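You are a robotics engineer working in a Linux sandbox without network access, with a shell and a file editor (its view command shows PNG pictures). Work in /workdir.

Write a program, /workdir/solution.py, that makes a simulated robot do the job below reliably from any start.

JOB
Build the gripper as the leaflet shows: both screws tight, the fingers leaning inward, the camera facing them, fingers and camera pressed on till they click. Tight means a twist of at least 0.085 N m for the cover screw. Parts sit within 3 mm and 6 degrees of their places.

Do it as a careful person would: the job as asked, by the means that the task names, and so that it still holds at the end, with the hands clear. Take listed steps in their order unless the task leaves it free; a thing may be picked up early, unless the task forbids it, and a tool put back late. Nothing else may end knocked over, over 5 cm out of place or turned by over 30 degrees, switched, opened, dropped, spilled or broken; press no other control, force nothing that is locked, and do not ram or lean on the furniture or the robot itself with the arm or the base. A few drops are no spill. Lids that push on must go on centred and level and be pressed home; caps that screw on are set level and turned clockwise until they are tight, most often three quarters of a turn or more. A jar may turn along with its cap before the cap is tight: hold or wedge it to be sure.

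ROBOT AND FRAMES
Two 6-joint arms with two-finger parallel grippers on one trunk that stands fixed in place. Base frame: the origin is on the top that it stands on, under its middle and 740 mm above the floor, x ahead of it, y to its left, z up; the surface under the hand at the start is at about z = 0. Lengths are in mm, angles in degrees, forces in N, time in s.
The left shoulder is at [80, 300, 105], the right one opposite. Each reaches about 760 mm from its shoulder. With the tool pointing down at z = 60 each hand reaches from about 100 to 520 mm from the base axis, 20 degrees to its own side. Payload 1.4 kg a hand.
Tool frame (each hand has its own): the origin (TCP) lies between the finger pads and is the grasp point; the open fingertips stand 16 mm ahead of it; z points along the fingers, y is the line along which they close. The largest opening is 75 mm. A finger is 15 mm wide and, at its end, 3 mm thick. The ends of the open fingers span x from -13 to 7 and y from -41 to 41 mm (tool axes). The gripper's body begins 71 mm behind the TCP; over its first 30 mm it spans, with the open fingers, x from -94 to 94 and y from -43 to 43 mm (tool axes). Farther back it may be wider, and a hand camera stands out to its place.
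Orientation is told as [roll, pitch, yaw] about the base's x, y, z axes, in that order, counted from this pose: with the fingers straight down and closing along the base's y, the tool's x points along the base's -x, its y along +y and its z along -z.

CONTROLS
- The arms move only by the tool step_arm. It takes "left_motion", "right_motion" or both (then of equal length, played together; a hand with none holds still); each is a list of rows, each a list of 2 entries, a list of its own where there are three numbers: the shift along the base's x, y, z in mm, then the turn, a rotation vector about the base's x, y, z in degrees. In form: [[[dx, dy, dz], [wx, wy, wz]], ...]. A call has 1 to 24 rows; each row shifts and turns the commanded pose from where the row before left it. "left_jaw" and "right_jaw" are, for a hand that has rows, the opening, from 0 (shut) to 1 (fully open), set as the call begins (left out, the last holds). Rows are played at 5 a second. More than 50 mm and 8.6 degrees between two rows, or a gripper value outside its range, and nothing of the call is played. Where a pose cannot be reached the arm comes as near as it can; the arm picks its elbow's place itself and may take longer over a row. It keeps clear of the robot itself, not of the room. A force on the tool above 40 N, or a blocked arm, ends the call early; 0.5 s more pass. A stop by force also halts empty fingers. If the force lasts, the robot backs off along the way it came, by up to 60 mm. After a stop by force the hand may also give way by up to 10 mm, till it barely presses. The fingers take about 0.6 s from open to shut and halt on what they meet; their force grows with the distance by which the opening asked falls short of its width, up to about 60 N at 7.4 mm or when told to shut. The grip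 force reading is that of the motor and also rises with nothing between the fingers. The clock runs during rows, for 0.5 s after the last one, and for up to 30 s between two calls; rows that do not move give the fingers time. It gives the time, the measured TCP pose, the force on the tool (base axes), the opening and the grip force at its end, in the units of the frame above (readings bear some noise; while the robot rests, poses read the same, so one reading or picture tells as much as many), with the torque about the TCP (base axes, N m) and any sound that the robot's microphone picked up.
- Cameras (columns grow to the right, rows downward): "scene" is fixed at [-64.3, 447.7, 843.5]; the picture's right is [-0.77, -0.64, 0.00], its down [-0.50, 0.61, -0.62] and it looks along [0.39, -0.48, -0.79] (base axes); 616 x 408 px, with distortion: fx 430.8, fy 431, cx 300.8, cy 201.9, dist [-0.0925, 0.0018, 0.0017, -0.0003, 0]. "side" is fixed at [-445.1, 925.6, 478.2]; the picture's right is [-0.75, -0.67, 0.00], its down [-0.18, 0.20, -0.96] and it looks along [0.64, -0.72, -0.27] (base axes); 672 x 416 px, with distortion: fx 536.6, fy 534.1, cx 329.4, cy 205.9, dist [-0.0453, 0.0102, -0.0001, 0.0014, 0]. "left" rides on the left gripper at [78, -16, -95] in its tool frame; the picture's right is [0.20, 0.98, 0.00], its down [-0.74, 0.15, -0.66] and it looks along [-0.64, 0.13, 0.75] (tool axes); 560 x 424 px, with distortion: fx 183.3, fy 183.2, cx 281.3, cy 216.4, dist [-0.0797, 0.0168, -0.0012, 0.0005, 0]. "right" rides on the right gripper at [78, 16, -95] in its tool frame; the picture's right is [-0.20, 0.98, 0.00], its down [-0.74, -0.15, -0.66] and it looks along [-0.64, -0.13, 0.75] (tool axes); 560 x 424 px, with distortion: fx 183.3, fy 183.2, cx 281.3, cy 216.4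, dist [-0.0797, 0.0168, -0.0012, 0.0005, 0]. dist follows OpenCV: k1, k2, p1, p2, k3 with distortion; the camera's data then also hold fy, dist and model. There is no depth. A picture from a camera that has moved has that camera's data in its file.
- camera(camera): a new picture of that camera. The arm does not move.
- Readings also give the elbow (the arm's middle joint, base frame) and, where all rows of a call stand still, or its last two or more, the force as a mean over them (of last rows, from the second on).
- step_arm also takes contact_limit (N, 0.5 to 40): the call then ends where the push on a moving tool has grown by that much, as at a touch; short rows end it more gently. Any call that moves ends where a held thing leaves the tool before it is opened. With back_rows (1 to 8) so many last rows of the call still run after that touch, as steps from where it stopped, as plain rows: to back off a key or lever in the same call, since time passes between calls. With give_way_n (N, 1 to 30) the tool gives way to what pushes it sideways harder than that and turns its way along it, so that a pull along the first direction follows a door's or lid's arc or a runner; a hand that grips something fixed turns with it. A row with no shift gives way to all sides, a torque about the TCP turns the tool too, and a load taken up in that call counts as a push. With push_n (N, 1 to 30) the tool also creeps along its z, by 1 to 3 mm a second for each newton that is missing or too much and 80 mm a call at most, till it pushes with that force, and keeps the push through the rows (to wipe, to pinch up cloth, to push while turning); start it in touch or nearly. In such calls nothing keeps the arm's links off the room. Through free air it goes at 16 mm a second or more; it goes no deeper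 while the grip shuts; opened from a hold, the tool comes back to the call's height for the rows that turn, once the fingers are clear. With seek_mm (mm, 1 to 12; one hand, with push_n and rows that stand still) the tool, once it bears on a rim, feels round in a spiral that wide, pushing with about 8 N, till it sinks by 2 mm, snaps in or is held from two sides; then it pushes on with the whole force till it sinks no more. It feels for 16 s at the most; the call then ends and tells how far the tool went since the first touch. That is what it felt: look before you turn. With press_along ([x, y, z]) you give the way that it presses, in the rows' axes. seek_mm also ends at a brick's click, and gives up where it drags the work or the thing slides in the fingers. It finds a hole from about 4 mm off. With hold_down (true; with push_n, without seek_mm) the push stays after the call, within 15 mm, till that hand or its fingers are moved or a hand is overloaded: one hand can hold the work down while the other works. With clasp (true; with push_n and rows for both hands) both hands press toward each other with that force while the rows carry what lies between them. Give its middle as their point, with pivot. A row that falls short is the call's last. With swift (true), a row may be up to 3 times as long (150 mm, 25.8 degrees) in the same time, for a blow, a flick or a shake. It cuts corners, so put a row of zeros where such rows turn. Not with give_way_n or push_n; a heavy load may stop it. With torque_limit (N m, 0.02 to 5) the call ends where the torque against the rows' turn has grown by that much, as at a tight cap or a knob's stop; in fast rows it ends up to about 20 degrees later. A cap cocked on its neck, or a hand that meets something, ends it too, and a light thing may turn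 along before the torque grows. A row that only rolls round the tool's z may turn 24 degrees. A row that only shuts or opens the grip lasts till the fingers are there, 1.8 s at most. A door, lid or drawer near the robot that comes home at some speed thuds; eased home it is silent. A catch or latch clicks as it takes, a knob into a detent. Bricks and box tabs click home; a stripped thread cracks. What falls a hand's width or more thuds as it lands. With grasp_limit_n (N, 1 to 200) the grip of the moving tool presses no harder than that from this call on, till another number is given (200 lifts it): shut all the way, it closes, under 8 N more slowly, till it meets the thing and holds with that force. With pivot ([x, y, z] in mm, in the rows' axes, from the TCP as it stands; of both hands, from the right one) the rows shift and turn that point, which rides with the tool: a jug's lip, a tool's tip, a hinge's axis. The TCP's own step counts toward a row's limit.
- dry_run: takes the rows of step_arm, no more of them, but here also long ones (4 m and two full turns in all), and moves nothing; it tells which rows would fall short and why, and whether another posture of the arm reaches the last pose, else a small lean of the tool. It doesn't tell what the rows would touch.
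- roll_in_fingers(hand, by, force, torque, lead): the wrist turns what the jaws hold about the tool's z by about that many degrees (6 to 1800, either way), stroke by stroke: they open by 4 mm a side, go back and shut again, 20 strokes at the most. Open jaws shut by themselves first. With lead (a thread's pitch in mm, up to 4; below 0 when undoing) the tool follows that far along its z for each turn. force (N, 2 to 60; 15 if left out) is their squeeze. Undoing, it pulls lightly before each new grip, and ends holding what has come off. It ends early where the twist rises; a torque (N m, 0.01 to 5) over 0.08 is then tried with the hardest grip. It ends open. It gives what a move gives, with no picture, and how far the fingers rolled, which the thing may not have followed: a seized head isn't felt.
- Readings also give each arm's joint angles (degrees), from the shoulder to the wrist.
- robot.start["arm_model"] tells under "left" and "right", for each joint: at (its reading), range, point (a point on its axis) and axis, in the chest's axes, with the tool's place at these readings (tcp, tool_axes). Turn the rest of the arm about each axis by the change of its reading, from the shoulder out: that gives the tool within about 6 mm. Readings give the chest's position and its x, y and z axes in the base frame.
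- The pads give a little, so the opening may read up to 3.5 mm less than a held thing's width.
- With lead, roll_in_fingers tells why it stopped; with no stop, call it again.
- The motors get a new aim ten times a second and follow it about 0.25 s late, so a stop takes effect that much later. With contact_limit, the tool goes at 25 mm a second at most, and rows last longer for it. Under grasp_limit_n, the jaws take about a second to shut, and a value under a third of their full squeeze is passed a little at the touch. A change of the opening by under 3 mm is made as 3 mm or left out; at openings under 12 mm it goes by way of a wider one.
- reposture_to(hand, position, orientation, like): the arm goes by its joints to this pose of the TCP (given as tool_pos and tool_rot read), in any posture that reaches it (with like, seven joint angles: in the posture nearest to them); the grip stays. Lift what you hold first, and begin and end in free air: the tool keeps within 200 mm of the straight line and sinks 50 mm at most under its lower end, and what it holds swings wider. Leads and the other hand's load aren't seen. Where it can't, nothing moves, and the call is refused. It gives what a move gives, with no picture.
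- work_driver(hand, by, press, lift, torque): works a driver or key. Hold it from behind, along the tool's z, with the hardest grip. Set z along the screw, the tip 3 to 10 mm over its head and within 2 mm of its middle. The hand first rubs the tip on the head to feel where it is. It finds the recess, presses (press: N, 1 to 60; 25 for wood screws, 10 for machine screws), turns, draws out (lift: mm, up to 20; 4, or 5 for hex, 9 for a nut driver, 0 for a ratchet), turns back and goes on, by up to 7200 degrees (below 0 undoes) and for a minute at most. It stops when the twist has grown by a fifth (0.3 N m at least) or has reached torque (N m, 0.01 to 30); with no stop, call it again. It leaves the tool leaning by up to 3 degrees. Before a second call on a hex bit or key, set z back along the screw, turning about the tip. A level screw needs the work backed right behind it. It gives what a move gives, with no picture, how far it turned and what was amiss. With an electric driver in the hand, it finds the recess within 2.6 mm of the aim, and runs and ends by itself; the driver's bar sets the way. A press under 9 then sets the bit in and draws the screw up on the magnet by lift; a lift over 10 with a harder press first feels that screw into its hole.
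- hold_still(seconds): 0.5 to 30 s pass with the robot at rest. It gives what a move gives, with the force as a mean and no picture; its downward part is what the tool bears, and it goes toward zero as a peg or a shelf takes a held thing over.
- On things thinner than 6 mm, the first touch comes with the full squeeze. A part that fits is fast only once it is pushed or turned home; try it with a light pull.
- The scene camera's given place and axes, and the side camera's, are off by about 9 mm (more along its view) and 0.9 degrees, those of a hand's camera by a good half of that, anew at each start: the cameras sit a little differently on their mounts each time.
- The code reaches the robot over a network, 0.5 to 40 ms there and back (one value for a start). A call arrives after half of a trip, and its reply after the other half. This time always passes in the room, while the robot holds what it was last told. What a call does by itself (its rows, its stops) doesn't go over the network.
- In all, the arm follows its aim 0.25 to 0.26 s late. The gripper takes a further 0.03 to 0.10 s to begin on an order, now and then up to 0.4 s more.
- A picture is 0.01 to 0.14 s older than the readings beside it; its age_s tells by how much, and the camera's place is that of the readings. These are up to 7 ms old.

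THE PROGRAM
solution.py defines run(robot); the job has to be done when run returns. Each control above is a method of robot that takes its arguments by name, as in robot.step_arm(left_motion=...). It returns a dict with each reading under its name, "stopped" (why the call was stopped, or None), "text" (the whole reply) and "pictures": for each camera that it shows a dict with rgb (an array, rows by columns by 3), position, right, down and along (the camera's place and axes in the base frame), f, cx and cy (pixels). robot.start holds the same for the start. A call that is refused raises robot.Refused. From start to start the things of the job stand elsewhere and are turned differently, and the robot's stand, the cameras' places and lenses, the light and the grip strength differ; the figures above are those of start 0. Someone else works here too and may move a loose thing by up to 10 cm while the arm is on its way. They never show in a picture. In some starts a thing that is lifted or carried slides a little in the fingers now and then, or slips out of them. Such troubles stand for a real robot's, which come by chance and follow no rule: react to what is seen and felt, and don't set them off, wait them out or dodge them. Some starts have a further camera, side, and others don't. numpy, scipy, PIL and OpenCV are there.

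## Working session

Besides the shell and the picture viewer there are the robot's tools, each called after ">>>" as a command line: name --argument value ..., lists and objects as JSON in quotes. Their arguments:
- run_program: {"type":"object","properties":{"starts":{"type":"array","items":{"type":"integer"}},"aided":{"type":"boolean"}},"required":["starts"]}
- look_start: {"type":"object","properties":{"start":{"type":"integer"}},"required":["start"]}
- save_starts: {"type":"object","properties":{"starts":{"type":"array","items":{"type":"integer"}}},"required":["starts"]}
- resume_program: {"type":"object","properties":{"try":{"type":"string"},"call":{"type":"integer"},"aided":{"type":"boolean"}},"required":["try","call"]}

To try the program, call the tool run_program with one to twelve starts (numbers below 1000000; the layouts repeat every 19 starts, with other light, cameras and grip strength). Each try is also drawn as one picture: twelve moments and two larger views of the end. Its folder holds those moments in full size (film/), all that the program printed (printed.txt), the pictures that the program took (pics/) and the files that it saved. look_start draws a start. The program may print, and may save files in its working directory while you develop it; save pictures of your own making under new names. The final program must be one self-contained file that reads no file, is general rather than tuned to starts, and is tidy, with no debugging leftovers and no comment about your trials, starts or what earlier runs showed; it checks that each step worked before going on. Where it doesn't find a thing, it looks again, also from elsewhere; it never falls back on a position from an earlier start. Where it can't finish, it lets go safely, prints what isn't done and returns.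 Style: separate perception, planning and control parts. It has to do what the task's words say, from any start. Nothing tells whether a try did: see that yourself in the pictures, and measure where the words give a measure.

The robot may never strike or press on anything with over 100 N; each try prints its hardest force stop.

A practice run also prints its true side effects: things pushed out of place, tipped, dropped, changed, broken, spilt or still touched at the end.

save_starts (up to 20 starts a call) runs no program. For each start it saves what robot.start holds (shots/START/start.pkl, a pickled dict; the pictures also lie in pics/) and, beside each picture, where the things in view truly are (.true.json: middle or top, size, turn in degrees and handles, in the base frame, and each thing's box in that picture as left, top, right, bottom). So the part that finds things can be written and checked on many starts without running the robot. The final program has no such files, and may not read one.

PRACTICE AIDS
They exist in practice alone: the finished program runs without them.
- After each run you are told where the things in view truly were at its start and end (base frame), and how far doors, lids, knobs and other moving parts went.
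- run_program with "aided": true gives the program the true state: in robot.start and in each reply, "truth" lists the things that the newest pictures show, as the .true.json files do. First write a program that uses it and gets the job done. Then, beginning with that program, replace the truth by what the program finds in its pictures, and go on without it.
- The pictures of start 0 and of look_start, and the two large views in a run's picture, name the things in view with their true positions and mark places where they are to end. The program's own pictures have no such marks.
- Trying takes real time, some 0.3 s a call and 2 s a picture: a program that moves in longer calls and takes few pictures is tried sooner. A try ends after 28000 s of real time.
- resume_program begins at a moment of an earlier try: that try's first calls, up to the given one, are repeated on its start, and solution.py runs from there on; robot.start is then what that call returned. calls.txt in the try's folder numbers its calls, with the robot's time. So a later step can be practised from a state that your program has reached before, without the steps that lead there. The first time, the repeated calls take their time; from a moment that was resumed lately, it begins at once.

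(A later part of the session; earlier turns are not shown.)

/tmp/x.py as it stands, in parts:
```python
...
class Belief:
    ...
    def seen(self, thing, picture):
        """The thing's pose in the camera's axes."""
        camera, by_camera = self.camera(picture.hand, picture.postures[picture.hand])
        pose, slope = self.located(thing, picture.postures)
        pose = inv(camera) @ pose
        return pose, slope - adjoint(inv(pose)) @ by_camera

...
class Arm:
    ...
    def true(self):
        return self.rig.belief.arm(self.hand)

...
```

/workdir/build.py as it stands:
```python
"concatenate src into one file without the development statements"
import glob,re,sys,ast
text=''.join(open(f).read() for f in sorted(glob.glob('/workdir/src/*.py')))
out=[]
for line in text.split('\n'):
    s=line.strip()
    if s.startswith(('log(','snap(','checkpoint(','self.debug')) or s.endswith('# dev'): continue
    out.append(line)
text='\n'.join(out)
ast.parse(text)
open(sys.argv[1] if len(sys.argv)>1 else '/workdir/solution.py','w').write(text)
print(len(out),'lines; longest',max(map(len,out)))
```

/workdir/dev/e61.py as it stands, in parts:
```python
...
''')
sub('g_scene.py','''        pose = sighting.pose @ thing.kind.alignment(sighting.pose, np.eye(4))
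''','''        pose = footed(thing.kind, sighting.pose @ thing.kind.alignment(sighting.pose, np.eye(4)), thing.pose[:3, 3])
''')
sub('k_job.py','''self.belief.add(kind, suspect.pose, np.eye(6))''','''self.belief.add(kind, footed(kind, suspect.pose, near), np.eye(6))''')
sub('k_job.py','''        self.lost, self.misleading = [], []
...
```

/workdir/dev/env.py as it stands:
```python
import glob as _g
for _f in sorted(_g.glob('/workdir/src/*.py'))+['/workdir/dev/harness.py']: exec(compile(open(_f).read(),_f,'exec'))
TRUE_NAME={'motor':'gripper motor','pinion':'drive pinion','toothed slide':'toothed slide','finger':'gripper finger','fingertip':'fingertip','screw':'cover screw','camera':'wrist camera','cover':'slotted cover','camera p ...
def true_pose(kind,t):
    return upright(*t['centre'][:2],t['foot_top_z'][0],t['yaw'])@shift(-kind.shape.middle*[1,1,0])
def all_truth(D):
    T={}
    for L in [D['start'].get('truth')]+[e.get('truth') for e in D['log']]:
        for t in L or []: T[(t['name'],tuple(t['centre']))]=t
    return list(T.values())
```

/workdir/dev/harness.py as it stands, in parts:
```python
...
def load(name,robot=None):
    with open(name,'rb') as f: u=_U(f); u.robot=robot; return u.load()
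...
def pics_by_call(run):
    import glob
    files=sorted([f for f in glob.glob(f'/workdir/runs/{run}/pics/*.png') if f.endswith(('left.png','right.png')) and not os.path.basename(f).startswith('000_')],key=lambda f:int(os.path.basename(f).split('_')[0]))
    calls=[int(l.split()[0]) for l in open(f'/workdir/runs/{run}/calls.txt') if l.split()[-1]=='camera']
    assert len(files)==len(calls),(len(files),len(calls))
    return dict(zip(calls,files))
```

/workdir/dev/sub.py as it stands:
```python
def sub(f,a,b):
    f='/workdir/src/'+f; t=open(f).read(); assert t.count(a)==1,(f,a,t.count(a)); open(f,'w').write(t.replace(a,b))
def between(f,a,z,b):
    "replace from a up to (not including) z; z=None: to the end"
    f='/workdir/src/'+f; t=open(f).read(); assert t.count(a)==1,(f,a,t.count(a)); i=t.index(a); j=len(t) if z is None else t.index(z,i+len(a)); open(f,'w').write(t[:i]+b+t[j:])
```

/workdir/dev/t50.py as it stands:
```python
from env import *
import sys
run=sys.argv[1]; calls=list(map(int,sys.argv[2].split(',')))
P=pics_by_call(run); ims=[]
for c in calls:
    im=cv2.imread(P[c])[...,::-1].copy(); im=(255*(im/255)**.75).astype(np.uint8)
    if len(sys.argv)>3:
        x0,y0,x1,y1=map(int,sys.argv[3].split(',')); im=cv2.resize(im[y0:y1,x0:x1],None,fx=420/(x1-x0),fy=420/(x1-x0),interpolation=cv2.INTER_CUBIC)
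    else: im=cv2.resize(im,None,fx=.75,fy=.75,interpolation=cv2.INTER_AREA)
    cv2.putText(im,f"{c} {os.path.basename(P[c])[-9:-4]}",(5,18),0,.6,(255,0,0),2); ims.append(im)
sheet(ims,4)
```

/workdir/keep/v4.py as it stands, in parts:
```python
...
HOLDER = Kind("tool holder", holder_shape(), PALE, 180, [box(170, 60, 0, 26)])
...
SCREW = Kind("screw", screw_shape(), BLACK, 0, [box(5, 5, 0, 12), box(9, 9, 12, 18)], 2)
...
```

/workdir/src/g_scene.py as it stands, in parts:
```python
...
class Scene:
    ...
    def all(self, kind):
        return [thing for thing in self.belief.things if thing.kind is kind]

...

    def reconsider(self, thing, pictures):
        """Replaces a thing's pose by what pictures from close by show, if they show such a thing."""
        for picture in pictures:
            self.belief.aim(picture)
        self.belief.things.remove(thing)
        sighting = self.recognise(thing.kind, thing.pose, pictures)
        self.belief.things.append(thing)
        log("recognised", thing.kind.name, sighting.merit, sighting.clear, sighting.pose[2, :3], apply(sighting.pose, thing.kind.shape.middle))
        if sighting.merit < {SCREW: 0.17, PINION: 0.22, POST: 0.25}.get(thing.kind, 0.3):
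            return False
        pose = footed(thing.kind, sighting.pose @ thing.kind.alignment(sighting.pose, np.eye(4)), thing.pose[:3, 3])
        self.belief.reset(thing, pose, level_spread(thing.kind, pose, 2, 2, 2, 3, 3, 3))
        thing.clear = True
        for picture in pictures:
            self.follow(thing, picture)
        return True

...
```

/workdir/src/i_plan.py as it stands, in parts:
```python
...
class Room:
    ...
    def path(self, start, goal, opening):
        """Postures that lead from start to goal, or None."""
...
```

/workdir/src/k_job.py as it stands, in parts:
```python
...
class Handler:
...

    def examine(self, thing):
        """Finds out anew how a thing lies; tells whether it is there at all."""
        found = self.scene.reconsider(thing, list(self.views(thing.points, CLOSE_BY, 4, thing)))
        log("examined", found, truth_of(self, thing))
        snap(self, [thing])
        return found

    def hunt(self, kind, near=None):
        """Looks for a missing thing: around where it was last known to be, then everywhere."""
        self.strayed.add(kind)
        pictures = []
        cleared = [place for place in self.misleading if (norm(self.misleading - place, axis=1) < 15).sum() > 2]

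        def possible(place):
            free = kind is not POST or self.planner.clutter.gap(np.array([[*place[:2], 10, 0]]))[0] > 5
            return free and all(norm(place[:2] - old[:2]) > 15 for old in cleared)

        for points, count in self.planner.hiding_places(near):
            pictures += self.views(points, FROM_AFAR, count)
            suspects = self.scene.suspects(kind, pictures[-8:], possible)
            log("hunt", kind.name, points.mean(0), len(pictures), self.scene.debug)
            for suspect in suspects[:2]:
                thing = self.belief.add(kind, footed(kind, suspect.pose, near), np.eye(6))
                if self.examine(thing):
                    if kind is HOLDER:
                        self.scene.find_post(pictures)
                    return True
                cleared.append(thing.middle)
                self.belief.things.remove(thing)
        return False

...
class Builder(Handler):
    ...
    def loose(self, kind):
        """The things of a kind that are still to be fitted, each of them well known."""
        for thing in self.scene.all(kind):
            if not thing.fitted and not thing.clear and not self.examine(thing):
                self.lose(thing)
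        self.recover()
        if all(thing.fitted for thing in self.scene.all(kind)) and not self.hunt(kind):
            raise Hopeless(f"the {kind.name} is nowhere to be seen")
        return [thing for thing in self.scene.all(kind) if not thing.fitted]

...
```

View /tmp/a.png

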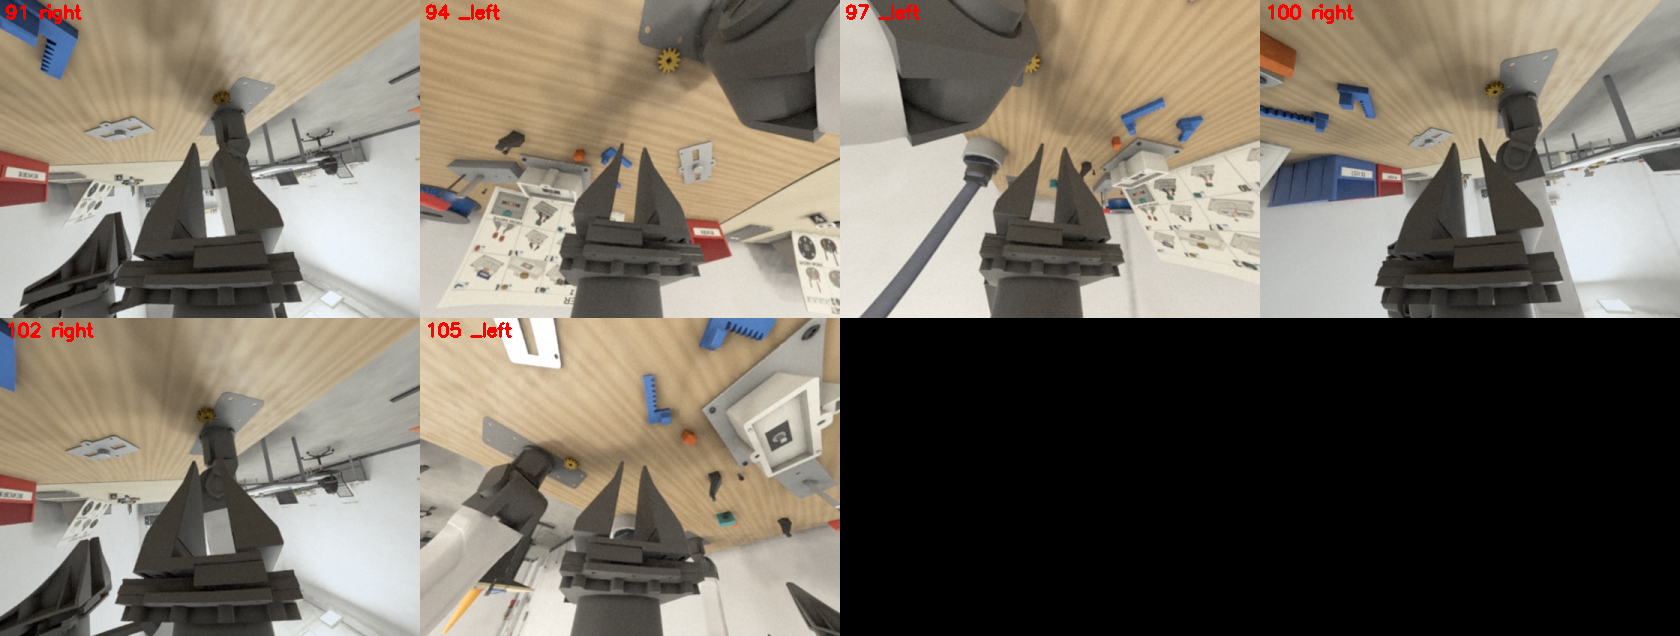

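```bash
cd /workdir; ls shots | tr '\n' ' '; grep -l "not where it was" runs/05[1-3]*/printed.txt | wc -l; ls -d runs/05[1-3]* | wc -l; grep -H "not where it was" runs/0[45]*/printed.txt | cut -c1-110 | head -40; cat > dev/t77.py <<'E'
import json,glob,numpy as np,collections
rng=np.random.default_rng(0); seen={}
for d in glob.glob('/workdir/shots/*'):
    n=int(d.split('/')[-1]); T={}
    for f in glob.glob(d+'/**/*.true.json',recursive=True):
        J=json.load(open(f)); L=J if isinstance(J,list) else J.get('things',J)
        for t in L:
            if 'centre' in t: T[(t['name'],tuple(t['centre']))]=t
    seen.setdefault(n%19,T)
names=('gripper motor','drive pinion','toothed slide','gripper finger','fingertip','cover screw','wrist camera','slotted cover')
by=collections.defaultdict(list)
for l,T in sorted(seen.items()):
    for (name,c),t in T.items():
        if any(name.startswith(x) for x in names):
            a=rng.uniform(0,6.283,4000); r=rng.uniform(30,100,4000); p=np.array(c[:2])+np.c_[r*np.cos(a),r*np.sin(a)]
            by[name].append([np.mean((p[:,0]<x)&(np.abs(np.abs(p[:,1])-300)<125)) for x in (95,115,135)]+[np.mean((p[:,0]<110)&(np.abs(p[:,1])<100)),c[0]])
for k,v in by.items(): v=np.array(v); print(k,len(v),v[:,:4].mean(0).round(3),v[:,4].min())
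E
python dev/t77.py
```

```text
0 1 10 11 12 13 14 15 16 17 18 2 202 205 209 217 220 222 224 3 4 5 6 7 8 9 3
19
runs/042_start8/printed.txt:first slide: it is not where it was
runs/042_start8/printed.txt:first screw: it is not where it was
runs/043_start7/printed.txt:Trying to fit the cover: it is not where it was.
runs/045_start204/printed.txt:Trying to fit the camera: it is not where it was.
runs/045_start205/printed.txt:Trying to fit the second screw: it is not where it was.
runs/051_start207/printed.txt:Trying to fit the motor: it is not where it was.
runs/052_start216/printed.txt:Trying to fit the first slide: it is not where it was.
runs/053_start217/printed.txt:Trying to fit the second screw: it is not where it was.
gripper motor 19 [0. 0. 0. 0.] 214.0
drive pinion 19 [0.01  0.019 0.03  0.024] 140.0
toothed slide 38 [0.011 0.02  0.035 0.002] 125.0
slotted cover 19 [0. 0. 0. 0.] 271.0
fingertip 38 [0.006 0.011 0.016 0.   ] 142.0
cover screw 33 [0.    0.    0.    0.006] 156.0
gripper finger 38 [0.012 0.014 0.017 0.015] -42.0
wrist camera 19 [0.014 0.025 0.04  0.002] 122.0
```

```bash
cd /workdir; for r in runs/05[1-3]*; do echo "== $r"; grep -v "^Done" $r/printed.txt | cut -c1-220; done
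```

```text
== runs/051_start207
Trying to fit the motor: it is not where it was.
The gripper is built.
== runs/051_start208
The gripper is built.
== runs/051_start209
Trying to fit the first fingertip: it does not go in.
Trying to fit the first fingertip: it does not go in.
The gripper is built.
== runs/051_start210
The gripper is built.
== runs/051_start211
The gripper is built.
== runs/052_start212
The gripper is built.
== runs/052_start213
The gripper is built.
== runs/052_start214
The gripper is built.
== runs/052_start215
Trying to fit the first slide: the left arm fell short: stopped in row 7 (left hand): the held thing left the tool; the commanded pose is now the measured one.
The toothed slide has slipped out of the fingers.
The gripper is built.
== runs/052_start216
Trying to fit the motor: it does not go home.
Trying to fit the first slide: it is not where it was.
The gripper is built.
== runs/053_start217
Trying to fit the second screw: it is not where it was.
Trying to fit the first fingertip: the left arm fell short: stopped in row 1 (left hand): the force on the tool passed its limit at 40 N (the readings are from after the stop); the commanded pose is now the measured one.
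Trying to fit the second fingertip: the left arm fell short: stopped in row 6 (left hand): the held thing left the tool; the commanded pose is now the measured one.
The fingertip has slipped out of the fingers.
Trying to fit the second fingertip: the left arm fell short: stopped in row 17 (left hand): the held thing left the tool; the commanded pose is now the measured one.
The fingertip has slipped out of the fingers.
Trying to fit the second fingertip: the left arm fell short: stopped in row 8 (left hand): the held thing left the tool; the commanded pose is now the measured one.
The fingertip has slipped out of the fingers.
The gripper is built.
== runs/053_start218
The gripper is built.
== runs/053_start219
The gripper is built.
== runs/053_start220
== runs/053_start221
The gripper is built.
== runs/053_start222
== runs/053_start223
The gripper is built.
== runs/053_start224
== runs/053_start225
The gripper is built.
```

```bash
cd /workdir/runs/053_start217; grep -n "force on the tool\|left the tool" calls.txt | cut -c1-260; wc -l calls.txt; n=$(grep -n "force on the tool" calls.txt | head -1 | cut -d: -f1); sed -n "$((n-26)),$((n+14))p" calls.txt | cut -c1-330
```

```text
1119 calls.txtsed: invalid option -- '2'
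Usage: sed [OPTION]... {script-only-if-no-other-script} [input-file]...

  -n, --quiet, --silent
                 suppress automatic printing of pattern space
      --debug
                 annotate program execution
  -e script, --expression=script
                 add the script to the commands to be executed
  -f script-file, --file=script-file
                 add the contents of script-file to the commands to be executed
  --follow-symlinks
                 follow symlinks when processing in place
  -i[SUFFIX], --in-place[=SUFFIX]
                 edit files in place (makes backup if SUFFIX supplied)
  -l N, --line-length=N
                 specify the desired line-wrap length for the 'l' command
  --posix
                 disable all GNU extensions.
  -E, -r, --regexp-extended
                 use extended regular expressions in the script
                 (for portability use POSIX -E).
  -s, --separate
                 consider files as separate rather than as a single,
                 continuous long stream.
      --sandbox
                 operate in sandbox mode (disable e/r/w commands).
  -u, --unbuffered
                 load minimal amounts of data from the input files and flush
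                 the output buffers more often
  -z, --null-data
                 separate lines by NUL characters
      --help     display this help and exit
      --version  output version information and exit

If no -e, --expression, -f, or --file option is given, then the first
non-option argument is taken as the sed script to interpret.  All
remaining arguments are names of input files; if no input files are
specified, then the standard input is read.

GNU sed home page: <https://www.gnu.org/software/sed/>.
General help using GNU software: <https://www.gnu.org/gethelp/>.
```

```bash
cd /workdir/runs/053_start217; head -5 calls.txt | cut -c1-300; grep -n -i "stop\|force\|left the" calls.txt | cut -c1-200 | head -20; ls pics | wc -l; ls pics | tail -3
```

```text
1 1.7 s step_arm
2 3.4 s step_arm
3 5.1 s step_arm
4 6.8 s step_arm
5 8.7 s step_arm
526
996_right.png
999_right.json
999_right.png
```

```bash
cd /workdir/runs/053_start217; ls pics/*.png | sed 's/pics\///;s/.png//' | sort -n | tail -125 | tr '\n' ' '; cd /workdir/dev; python t50.py 053_start217 $(ls ../runs/053_start217/pics/*.png | sed 's/.*\///;s/_.*//' | sort -n | tail -125 | head -80 | awk 'NR%4==0' | paste -sd,)
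```

```text
718_left 730_left 734_left 737_left 743_left 747_left 755_left 757_left 760_right 763_left 766_right 770_left 772_left 774_left 776_left 783_left 787_left 791_left 793_left 801_right 803_right 807_left 809_left 813_right 815_right 817_right 822_left 824_left 826_left 829_left 833_left 842_right 844_right 849_left 851_left 853_left 856_left 860_right 863_left 866_right 869_right 873_right 877_right 880_right 887_right 889_right 892_right 895_left 898_right 900_right 902_right 905_right 908_left 910_left 913_left 917_left 921_left 930_right 932_right 936_left 940_right 942_right 945_right 948_right 951_right 954_left 956_left 959_left 970_right 972_right 976_left 978_left 981_right 984_right 986_right 990_left 994_right 996_right 999_right 1004_right 1006_right 1013_right 1015_right 1018_left 1021_right 1023_right 1025_right 1027_right 1032_left 1034_left 1036_left 1039_left 1043_left 1045_left 1048_left 1061_left 1063_left 1066_left 1069_left 1073_left 1075_left 1082_left 1090_left 1093_right 1095_right 1098_right 1102_right 1105_right 1111_right 1115_left 1118_left 1122_left 1126_left 1129_left 1136_left 1147_left 1149_left 1151_left 1156_right 1159_left 1161_left 1165_left 1177_left 1179_left 1185_right Traceback (most recent call last):
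  File "/workdir/dev/t50.py", line 6, in <module>
    im=cv2.imread(P[c])[...,::-1].copy(); im=(255*(im/255)**.75).astype(np.uint8)
                  ~^^^
KeyError: 737
```

View /tmp/a.png

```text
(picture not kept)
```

```bash
cd /workdir/dev; python - <<'E'
from env import *
P=pics_by_call('053_start217'); ks=sorted(P); print([(k,os.path.basename(P[k])[-9:-4]) for k in ks if 600<k<1010])
sel=[k for k in ks if 640<k<800][::3][:20]
os.system('python t50.py 053_start217 '+','.join(map(str,sel)))
E
```

```text
[(602, '_left'), (606, '_left'), (608, '_left'), (612, '_left'), (617, '_left'), (627, '_left'), (630, '_left'), (634, '_left'), (639, '_left'), (644, '_left'), (646, '_left'), (654, '_left'), (658, '_left'), (660, '_left'), (662, '_left'), (674, '_left'), (677, '_left'), (680, '_left'), (686, '_left'), (690, '_left'), (698, '_left'), (700, '_left'), (703, 'right'), (706, '_left'), (709, 'right'), (712, '_left'), (714, '_left'), (716, '_left'), (718, '_left'), (725, '_left'), (729, '_left'), (733, '_left'), (735, '_left'), (743, 'right'), (745, 'right'), (749, '_left'), (751, '_left'), (754, 'right'), (756, 'right'), (758, 'right'), (763, '_left'), (765, '_left'), (767, '_left'), (770, '_left'), (774, '_left'), (783, 'right'), (785, 'right'), (789, '_left'), (791, '_left'), (793, '_left'), (796, '_left'), (800, 'right'), (803, '_left'), (806, 'right'), (809, 'right'), (813, 'right'), (817, 'right'), (819, 'right'), (826, 'right'), (828, 'right'), (831, 'right'), (834, '_left'), (837, 'right'), (839, 'right'), (841, 'right'), (844, 'right'), (847, '_left'), (849, '_left'), (852, '_left'), (856, '_left'), (859, '_left'), (868, 'right'), (870, 'right'), (874, '_left'), (878, 'right'), (880, 'right'), (883, 'right'), (886, 'right'), (889, 'right'), (892, '_left'), (894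, '_left'), (897, '_left'), (907, 'right'), (909, 'right'), (913, '_left'), (915, '_left'), (918, 'right'), (921, 'right'), (923, 'right'), (927, '_left'), (931, 'right'), (933, 'right'), (936, 'right'), (940, 'right'), (942, 'right'), (949, 'right'), (951, 'right'), (954, '_left'), (957, 'right'), (959, 'right'), (961, 'right'), (963, 'right'), (968, '_left'), (970, '_left'), (972, '_left'), (975, '_left'), (979, '_left'), (981, '_left'), (984, '_left'), (996, '_left'), (998, '_left'), (1001, '_left'), (1004, '_left'), (1008, '_left')]
```

View /tmp/a.png

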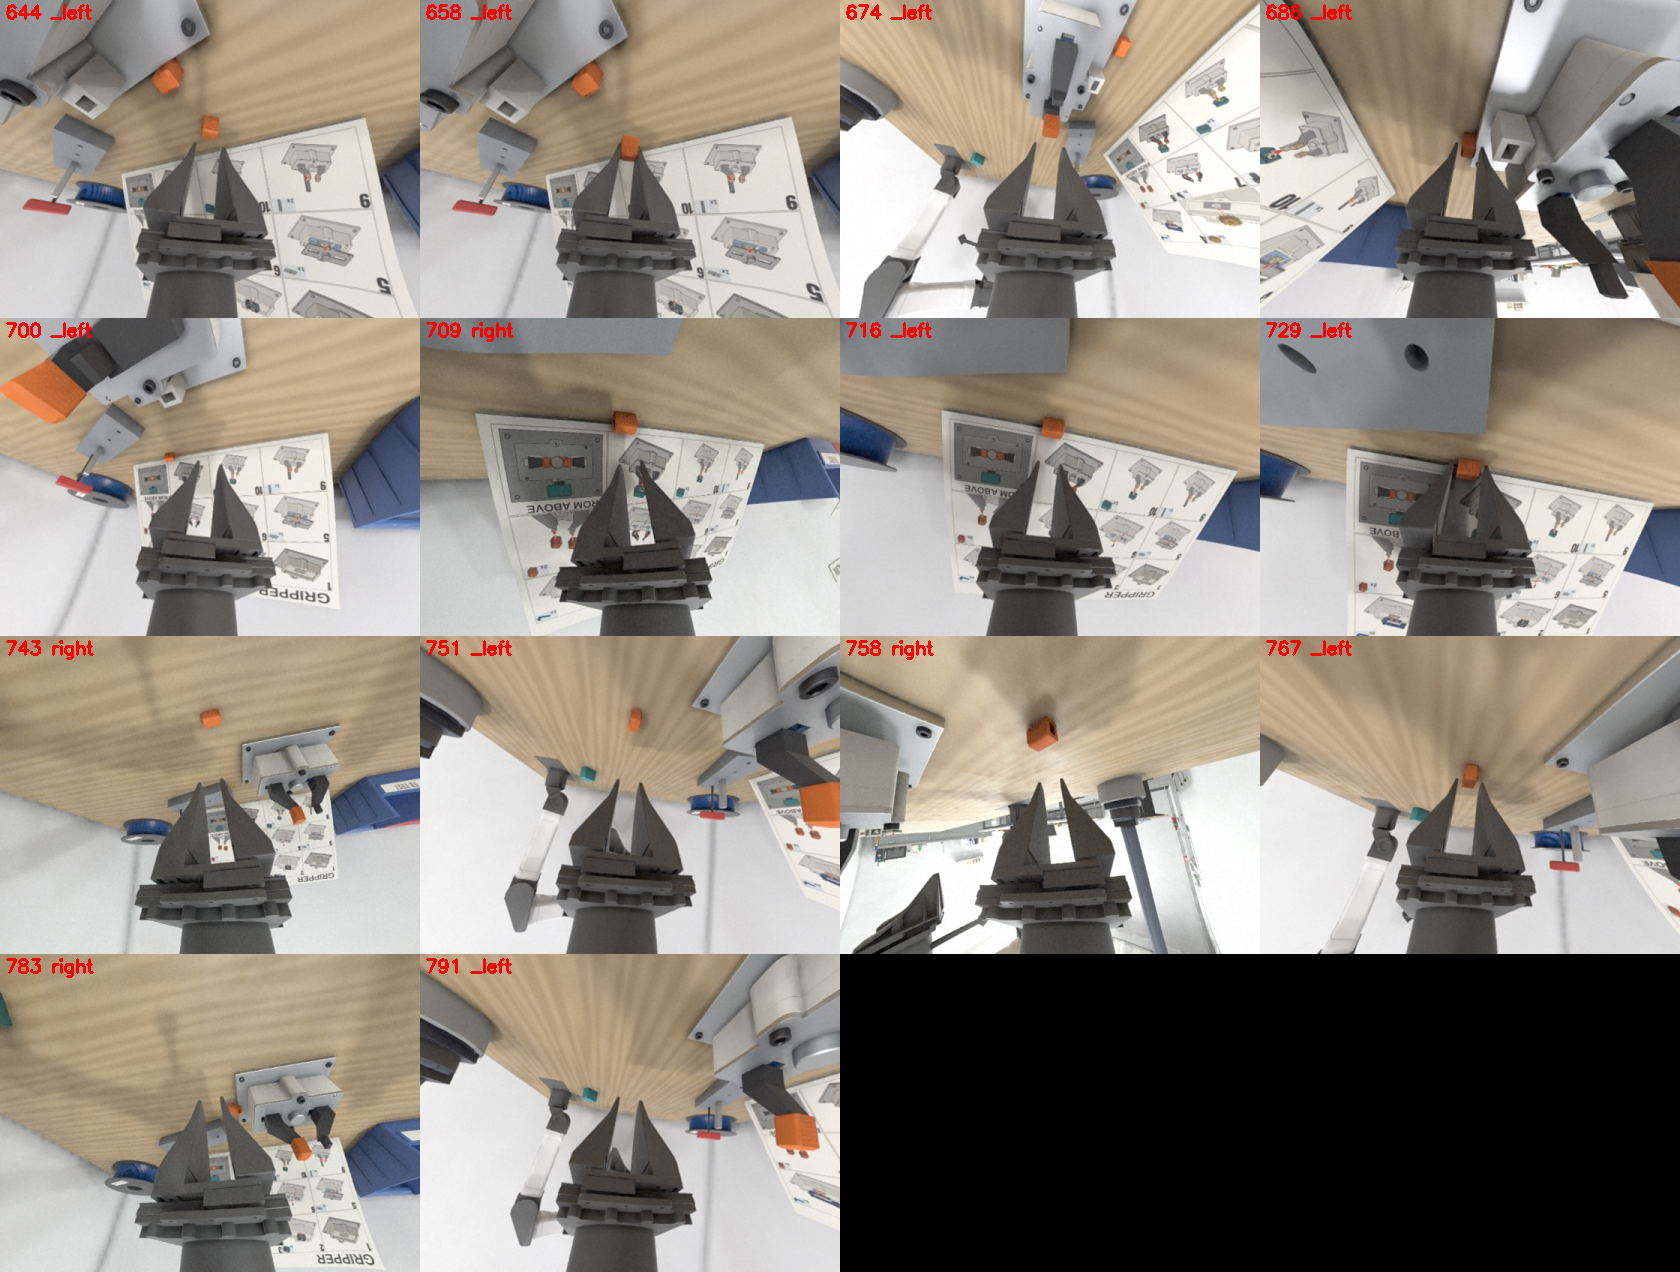

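```bash
cd /workdir/dev; python t50.py 053_start217 602,606,608,612,617,627,630,634,639,644,646,654,658,660,662,674,677,680,686,690; sed -n 600,665p ../runs/053_start217/calls.txt | tr '\n' ';'
```

```text
600 1298.4 s step_arm;601 1299.3 s step_arm;602 1299.4 s camera;603 1301.4 s step_arm;604 1303.7 s step_arm;605 1306.0 s step_arm;606 1306.2 s camera;607 1311.1 s step_arm;608 1311.3 s camera;609 1312.6 s step_arm;610 1313.5 s step_arm;611 1314.3 s step_arm;612 1314.5 s camera;613 1317.8 s step_arm;614 1318.7 s step_arm;615 1319.6 s step_arm;616 1320.5 s step_arm;617 1320.6 s camera;618 1323.9 s step_arm;619 1326.2 s step_arm;620 1327.5 s step_arm;621 1329.4 s step_arm;622 1331.3 s step_arm;623 1333.2 s step_arm;624 1335.2 s step_arm;625 1336.7 s step_arm;626 1339.0 s step_arm;627 1339.2 s camera;628 1345.3 s step_arm;629 1347.3 s step_arm;630 1347.5 s camera;631 1349.0 s step_arm;632 1350.0 s step_arm;633 1350.9 s step_arm;634 1351.1 s camera;635 1352.1 s step_arm;636 1353.0 s step_arm;637 1353.8 s step_arm;638 1354.8 s step_arm;639 1354.9 s camera;640 1356.0 s step_arm;641 1357.5 s step_arm;642 1359.8 s step_arm;643 1365.7 s step_arm;644 1365.9 s camera;645 1367.5 s step_arm;646 1367.6 s camera;647 1368.6 s step_arm;648 1369.5 s step_arm;649 1370.4 s step_arm;650 1371.3 s step_arm;651 1372.2 s step_arm;652 1373.1 s step_arm;653 1374.0 s step_arm;654 1374.1 s camera;655 1375.9 s step_arm;656 1378.2 s step_arm;657 1380.5 s step_arm;658 1380.7 s camera;659 1384.5 s step_arm;660 1384.7 s camera;661 1385.9 s step_arm;662 1386.0 s camera;663 1389.3 s step_arm;664 1391.8 s step_arm;665 1394.1 s step_arm;
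```

View /tmp/a.png

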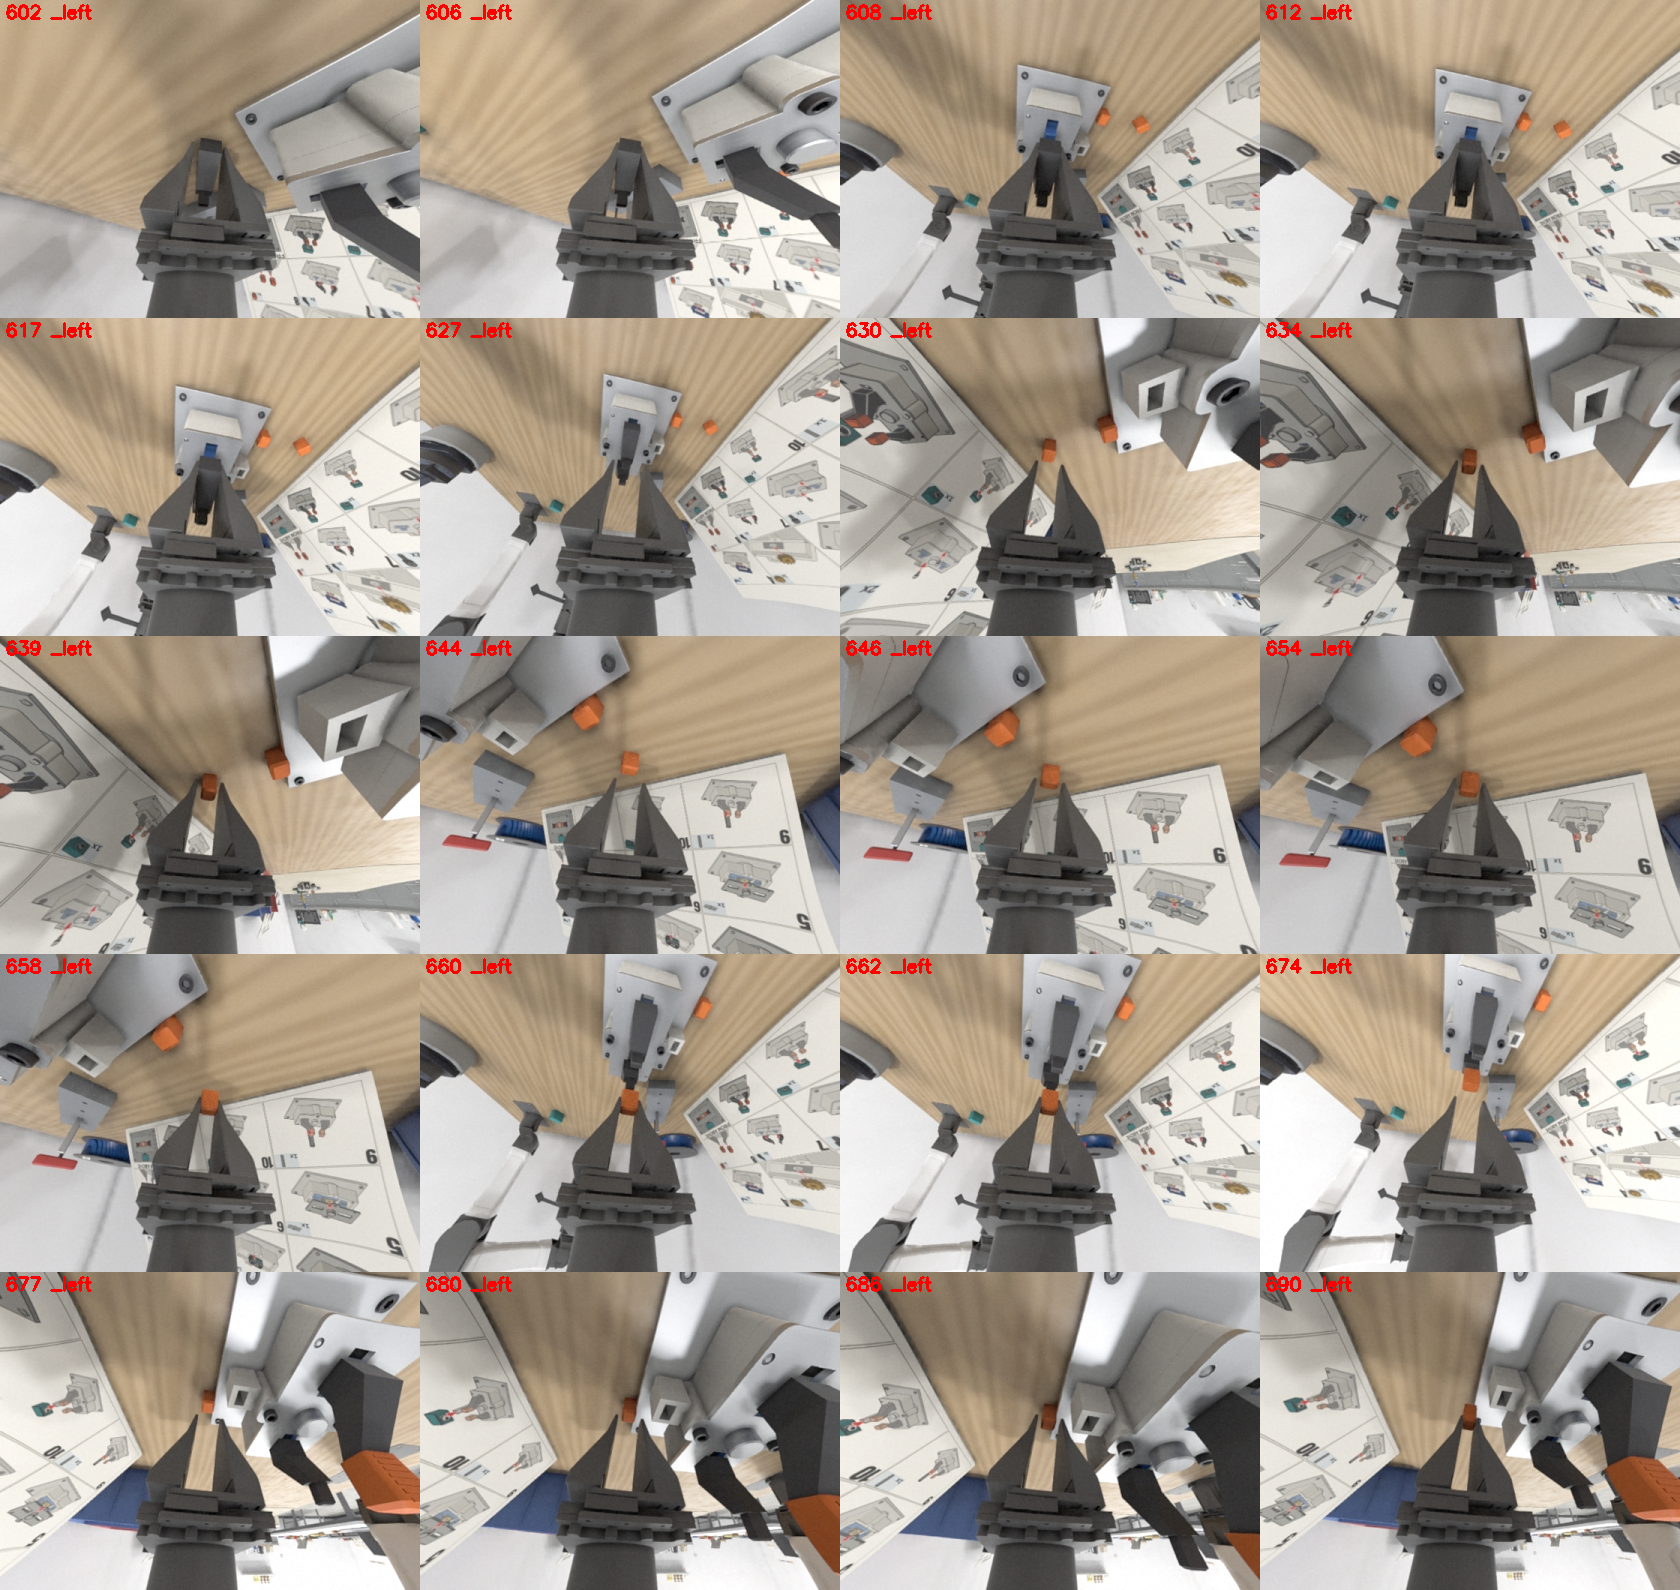

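```bash
cd /workdir/dev; python - <<'E'
from sub import *
sub('g_scene.py','''    def reconsider(self, thing, pictures):
        """Replaces a thing's pose by what pictures from close by show, if they show such a thing."""''','''    def reconsider(self, thing, pictures, rigour):
        """Replaces a thing's pose by what pictures from close by show, if they show such a thing plainly enough."""''')
sub('g_scene.py','''        if sighting.merit < {SCREW: 0.17''','''        if sighting.merit < rigour * {SCREW: 0.17''')
sub('k_job.py','''    def examine(self, thing):''','''    def examine(self, thing, rigour=1.0):''')
sub('k_job.py','''CLOSE_BY, 4, thing)))''','''CLOSE_BY, 4, thing)), rigour)''')
sub('k_job.py','''    def hunt(self, kind, near=None):''','''    def hunt(self, kind, near=None, rigour=1.0):''')
sub('k_job.py','''                if self.examine(thing):
                    if kind is HOLDER''','''                if self.examine(thing, rigour):
                    if kind is HOLDER''')
sub('k_job.py','''        if all(thing.fitted for thing in self.scene.all(kind)) and not self.hunt(kind):
''','''        if all(thing.fitted for thing in self.scene.all(kind)) and not (self.hunt(kind) or self.hunt(kind, rigour=0.6)):
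''')
E
cd /workdir; grep -n "reconsider" src/*.py dev/harness.py; python build.py; python dev/lint.py solution.py; awk 'length>125' solution.py; wc -l solution.py; diff keep/v4.py solution.py
```

```text
src/g_scene.py:318:    def reconsider(self, thing, pictures, rigour):
src/k_job.py:148:        found = self.scene.reconsider(thing, list(self.views(thing.points, CLOSE_BY, 4, thing)), rigour)
2802 lines; longest 125
unused def run 2793
2801 solution.py
9c9
< from functools import cached_property, partial
---
> from functools import cached_property, lru_cache, partial
613a614,617
>         distances = [self.distance(centres[first:first + 2000]) for first in range(0, len(centres), 2000)]
>         return np.concatenate([np.zeros(0), *distances]).reshape(balls.shape[:-1]) - balls[..., 3]
> 
>     def distance(self, centres):
617,618c621
<         distance = np.sqrt(np.einsum("nbk,nbk->nb", outside, outside)) + np.minimum(beyond.max(2), 0)
<         return distance.min(1).reshape(balls.shape[:-1]) - balls[..., 3]
---
>         return (np.sqrt(np.einsum("nbk,nbk->nb", outside, outside)) + np.minimum(beyond.max(2), 0)).min(1)
644c647,650
<     """One picture of a hand camera, with the postures and openings that go with it."""
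---
>     """One picture of a hand camera, with the postures and openings that go with it.
> 
>     The maps that are made from it take much memory, so only those used lately are kept.
>     """
648c654
<         self.rgb = data["rgb"].astype(np.float32)
---
>         self.rgb = data["rgb"]
654d659
<         self._maps = {}
668a674,696
>     @lru_cache(5)
>     def shades(self):
>         return self.rgb.astype(np.float32)
> 
>     @lru_cache(1)
>     def tones(self):
>         """For each pixel: how red and how blue it is, how much like wood and like grey, and how bright beside wood.
> 
>         The hand's own body tells what grey is.
>         """
>         smooth = cv2.GaussianBlur(self.shades(), (0, 0), 0.7)
>         logs = np.log(smooth + 10)
>         height, width = logs.shape[:2]
>         body = slice(int(0.91 * height), height - 3), slice(int(0.42 * width), int(0.58 * width))
>         red, blue = (c - np.median(c[body]) for c in (logs[..., 0] - logs[..., 1], logs[..., 2] - logs[..., 1]))
>         warmth, tint = 1.96 * red - 3.11 * blue, np.abs(0.85 * red + 0.53 * blue)
>         wood = ramp(warmth, 0.45, 0.7) * ramp(warmth, 1.9, 1.6) * ramp(tint, 0.1, 0.06)
>         level = smooth[..., 1] / np.median(smooth[..., 1][wood > 0.5] if wood.max() > 0.5 else 140)
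>         wood *= ramp(level, 0.25, 0.35)
>         grey = (1 - wood) * ramp(warmth, 1.2, 0.9) * ramp(warmth, -1.0, -0.6) * ramp(tint, 0.22, 0.14)
>         return red, blue, wood, grey, level
> 
>     @lru_cache(50)
670,692c698,710
<         """How much each pixel looks like that colour; the hand's own body tells what grey is."""
<         if colour not in self._maps:
<             smooth = cv2.GaussianBlur(self.rgb, (0, 0), 0.7)
<             logs = np.log(smooth + 10)
<             height, width = logs.shape[:2]
<             body = slice(int(0.91 * height), height - 3), slice(int(0.42 * width), int(0.58 * width))
<             red, blue = (c - np.median(c[body]) for c in (logs[..., 0] - logs[..., 1], logs[..., 2] - logs[..., 1]))
<             warmth, tint = 1.96 * red - 3.11 * blue, np.abs(0.85 * red + 0.53 * blue)
<             wood = ramp(warmth, 0.45, 0.7) * ramp(warmth, 1.9, 1.6) * ramp(tint, 0.1, 0.06)
<             level = smooth[..., 1] / np.median(smooth[..., 1][wood > 0.5] if wood.max() > 0.5 else 140)
<             wood *= ramp(level, 0.25, 0.35)
<             grey = (1 - wood) * ramp(warmth, 1.2, 0.9) * ramp(warmth, -1.0, -0.6) * ramp(tint, 0.22, 0.14)
<             maps = {WOOD: wood, DARK: grey * ramp(level, 0.95, 0.7), PALE: grey * ramp(level, 0.35, 0.55),
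<                     BLUE: ramp(blue, 0.15, 0.3) * ramp(red, -0.05, -0.15),
<                     TEAL: ramp(red, -0.15, -0.35) * ramp(blue + 0.2 * red, 0.15, 0.05),
<                     GOLD: ramp(blue, -0.36, -0.5) * ramp(red + 0.3 * blue, 0.25, 0.15),
<                     ORANGE: ramp(red, 0.3, 0.45) * ramp(blue, -0.2, -0.32) * ramp(red + 0.3 * blue, 0.15, 0.25),
<                     RED: ramp(red, 0.3, 0.5) * ramp(blue, -0.32, -0.2)}
<             plain = ramp(np.hypot(red, blue), 0.4, 0.3)
<             maps[BLACK] = plain * ramp(level + 0.25 * wood, 0.75, 0.5)
<             maps[DARK] = np.maximum(maps[DARK], plain * ramp(level, 0.4, 0.3))
<             self._maps.update({name: value.astype(np.float32) for name, value in maps.items()})
<         return self._maps[colour]
---
>         """How much each pixel looks like that colour."""
>         red, blue, wood, grey, level = self.tones()
>         plain = ramp(np.hypot(red, blue), 0.4, 0.3)
>         maps = {WOOD: wood,
>                 BLACK: plain * ramp(level + 0.25 * wood, 0.75, 0.5),
>                 DARK: np.maximum(grey * ramp(level, 0.95, 0.7), plain * ramp(level, 0.4, 0.3)),
>                 PALE: grey * ramp(level, 0.35, 0.55),
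>                 BLUE: ramp(blue, 0.15, 0.3) * ramp(red, -0.05, -0.15),
>                 TEAL: ramp(red, -0.15, -0.35) * ramp(blue + 0.2 * red, 0.15, 0.05),
>                 GOLD: ramp(blue, -0.36, -0.5) * ramp(red + 0.3 * blue, 0.25, 0.15),
>                 ORANGE: ramp(red, 0.3, 0.45) * ramp(blue, -0.2, -0.32) * ramp(red + 0.3 * blue, 0.15, 0.25),
>                 RED: ramp(red, 0.3, 0.5) * ramp(blue, -0.32, -0.2)}
>         return maps[colour].astype(np.float32)
693a712
>     @lru_cache(5)
696,700c715,717
<         if "slopes" not in self._maps:
<             smooth = cv2.GaussianBlur(self.rgb, (0, 0), 0.9)
<             gx, gy = cv2.Sobel(smooth, -1, 1, 0) / 8, cv2.Sobel(smooth, -1, 0, 1) / 8
<             self._maps["slopes"] = np.dstack([(gx * gx).sum(2), (gx * gy).sum(2), (gy * gy).sum(2)])
<         return self._maps["slopes"]
---
>         smooth = cv2.GaussianBlur(self.shades(), (0, 0), 0.9)
>         gx, gy = cv2.Sobel(smooth, -1, 1, 0) / 8, cv2.Sobel(smooth, -1, 0, 1) / 8
>         return np.dstack([(gx * gx).sum(2), (gx * gy).sum(2), (gy * gy).sum(2)])
706a724
>     @lru_cache(24)
709,718c727,734
<         if "clear" not in self._maps:
<             covered = np.zeros(self.rgb.shape[:2], np.uint8)
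<             steps = np.linspace(0, 1, 6)[:, None, None, None]
<             for shape, pose in self.own_hand():
<                 corners = apply(pose, shape.corners)
<                 rims = corners + steps * (np.roll(corners, -1, axis=1) - corners)
<                 for rim in self.project(rims).transpose(1, 2, 0, 3).reshape(len(corners), -1, 2):
<                     cv2.fillPoly(covered, [np.clip(rim, -4000, 4000).astype(np.int32)], 1)
<             self._maps["clear"] = 1 - cv2.dilate(covered, np.ones((7, 7))).astype(np.float32)
<         return self._maps["clear"]
---
>         covered = np.zeros(self.rgb.shape[:2], np.uint8)
>         steps = np.linspace(0, 1, 6)[:, None, None, None]
>         for shape, pose in self.own_hand():
>             corners = apply(pose, shape.corners)
>             rims = corners + steps * (np.roll(corners, -1, axis=1) - corners)
>             for rim in self.project(rims).transpose(1, 2, 0, 3).reshape(len(corners), -1, 2):
>                 cv2.fillPoly(covered, [np.clip(rim, -4000, 4000).astype(np.int32)], 1)
>         return 1 - cv2.dilate(covered, np.ones((7, 7))).astype(np.float32)
803c819
<         profile = sum(cv2.remap(self.picture.rgb, (line + k * beside).astype(np.float32), None, cv2.INTER_CUBIC,
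---
>         profile = sum(cv2.remap(self.picture.shades(), (line + k * beside).astype(np.float32), None, cv2.INTER_CUBIC,
1443,1444c1459,1460
<     def reconsider(self, thing, pictures):
<         """Replaces a thing's pose by what pictures from close by show, if they show such a thing."""
---
>     def reconsider(self, thing, pictures, rigour):
>         """Replaces a thing's pose by what pictures from close by show, if they show such a thing plainly enough."""
1450c1466
<         if sighting.merit < {SCREW: 0.17, PINION: 0.22, POST: 0.25}.get(thing.kind, 0.3):
---
>         if sighting.merit < rigour * {SCREW: 0.17, PINION: 0.22, POST: 0.25}.get(thing.kind, 0.3):
1505c1521
<         cells = self.CORNER + self.STEP * np.stack(np.indices(self.SIZE), -1)
---
>         cells = (self.CORNER + self.STEP * np.stack(np.indices((*self.SIZE[:2], 25)), -1)).astype(np.float32)
1508,1509c1524
<         low = cells[:, :, :25].astype(np.float32)
<         free = sum(self.seen_through(scene, picture, low, beside) for picture in scene.pictures) > 0.5
---
>         free = sum(self.seen_through(scene, picture, cells, beside) for picture in scene.pictures) > 0.5
1513a1529
>             height[(np.abs(ground - chain.foot)[..., :2] < [50, 115]).all(2)] = 0
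1517c1533,1534
<         self.distance = self.STEP * ndimage.distance_transform_edt(cells[..., 2] >= self.height[..., None])
---
>         above = self.STEP * np.arange(self.SIZE[2]) >= self.height[..., None]
>         self.distance = ndimage.distance_transform_edt(above, self.STEP).astype(np.float32)
1694,1695d1710
<         boxes += [(shift(belief.arm(side).foot), *box(98, width, 0, top))
<                   for side in HANDS for width, top in ((236, 56), (150, 74))]
1696a1712
>         self.feet = [belief.arm(side).foot + [[0, -68, 42], [0, 68, 42]] for side in HANDS]
1711a1728
>         links += [(balls, a[None], b[None], 47) for a, b in self.feet]
2401c2418
<     def examine(self, thing):
---
>     def examine(self, thing, rigour=1.0):
2403c2420
<         found = self.scene.reconsider(thing, list(self.views(thing.points, CLOSE_BY, 4, thing)))
---
>         found = self.scene.reconsider(thing, list(self.views(thing.points, CLOSE_BY, 4, thing)), rigour)
2406c2423
<     def hunt(self, kind, near=None):
---
>     def hunt(self, kind, near=None, rigour=1.0):
2421c2438
<                 if self.examine(thing):
---
>                 if self.examine(thing, rigour):
2597c2614
<         if all(thing.fitted for thing in self.scene.all(kind)) and not self.hunt(kind):
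---
>         if all(thing.fitted for thing in self.scene.all(kind)) and not (self.hunt(kind) or self.hunt(kind, rigour=0.6)):
```

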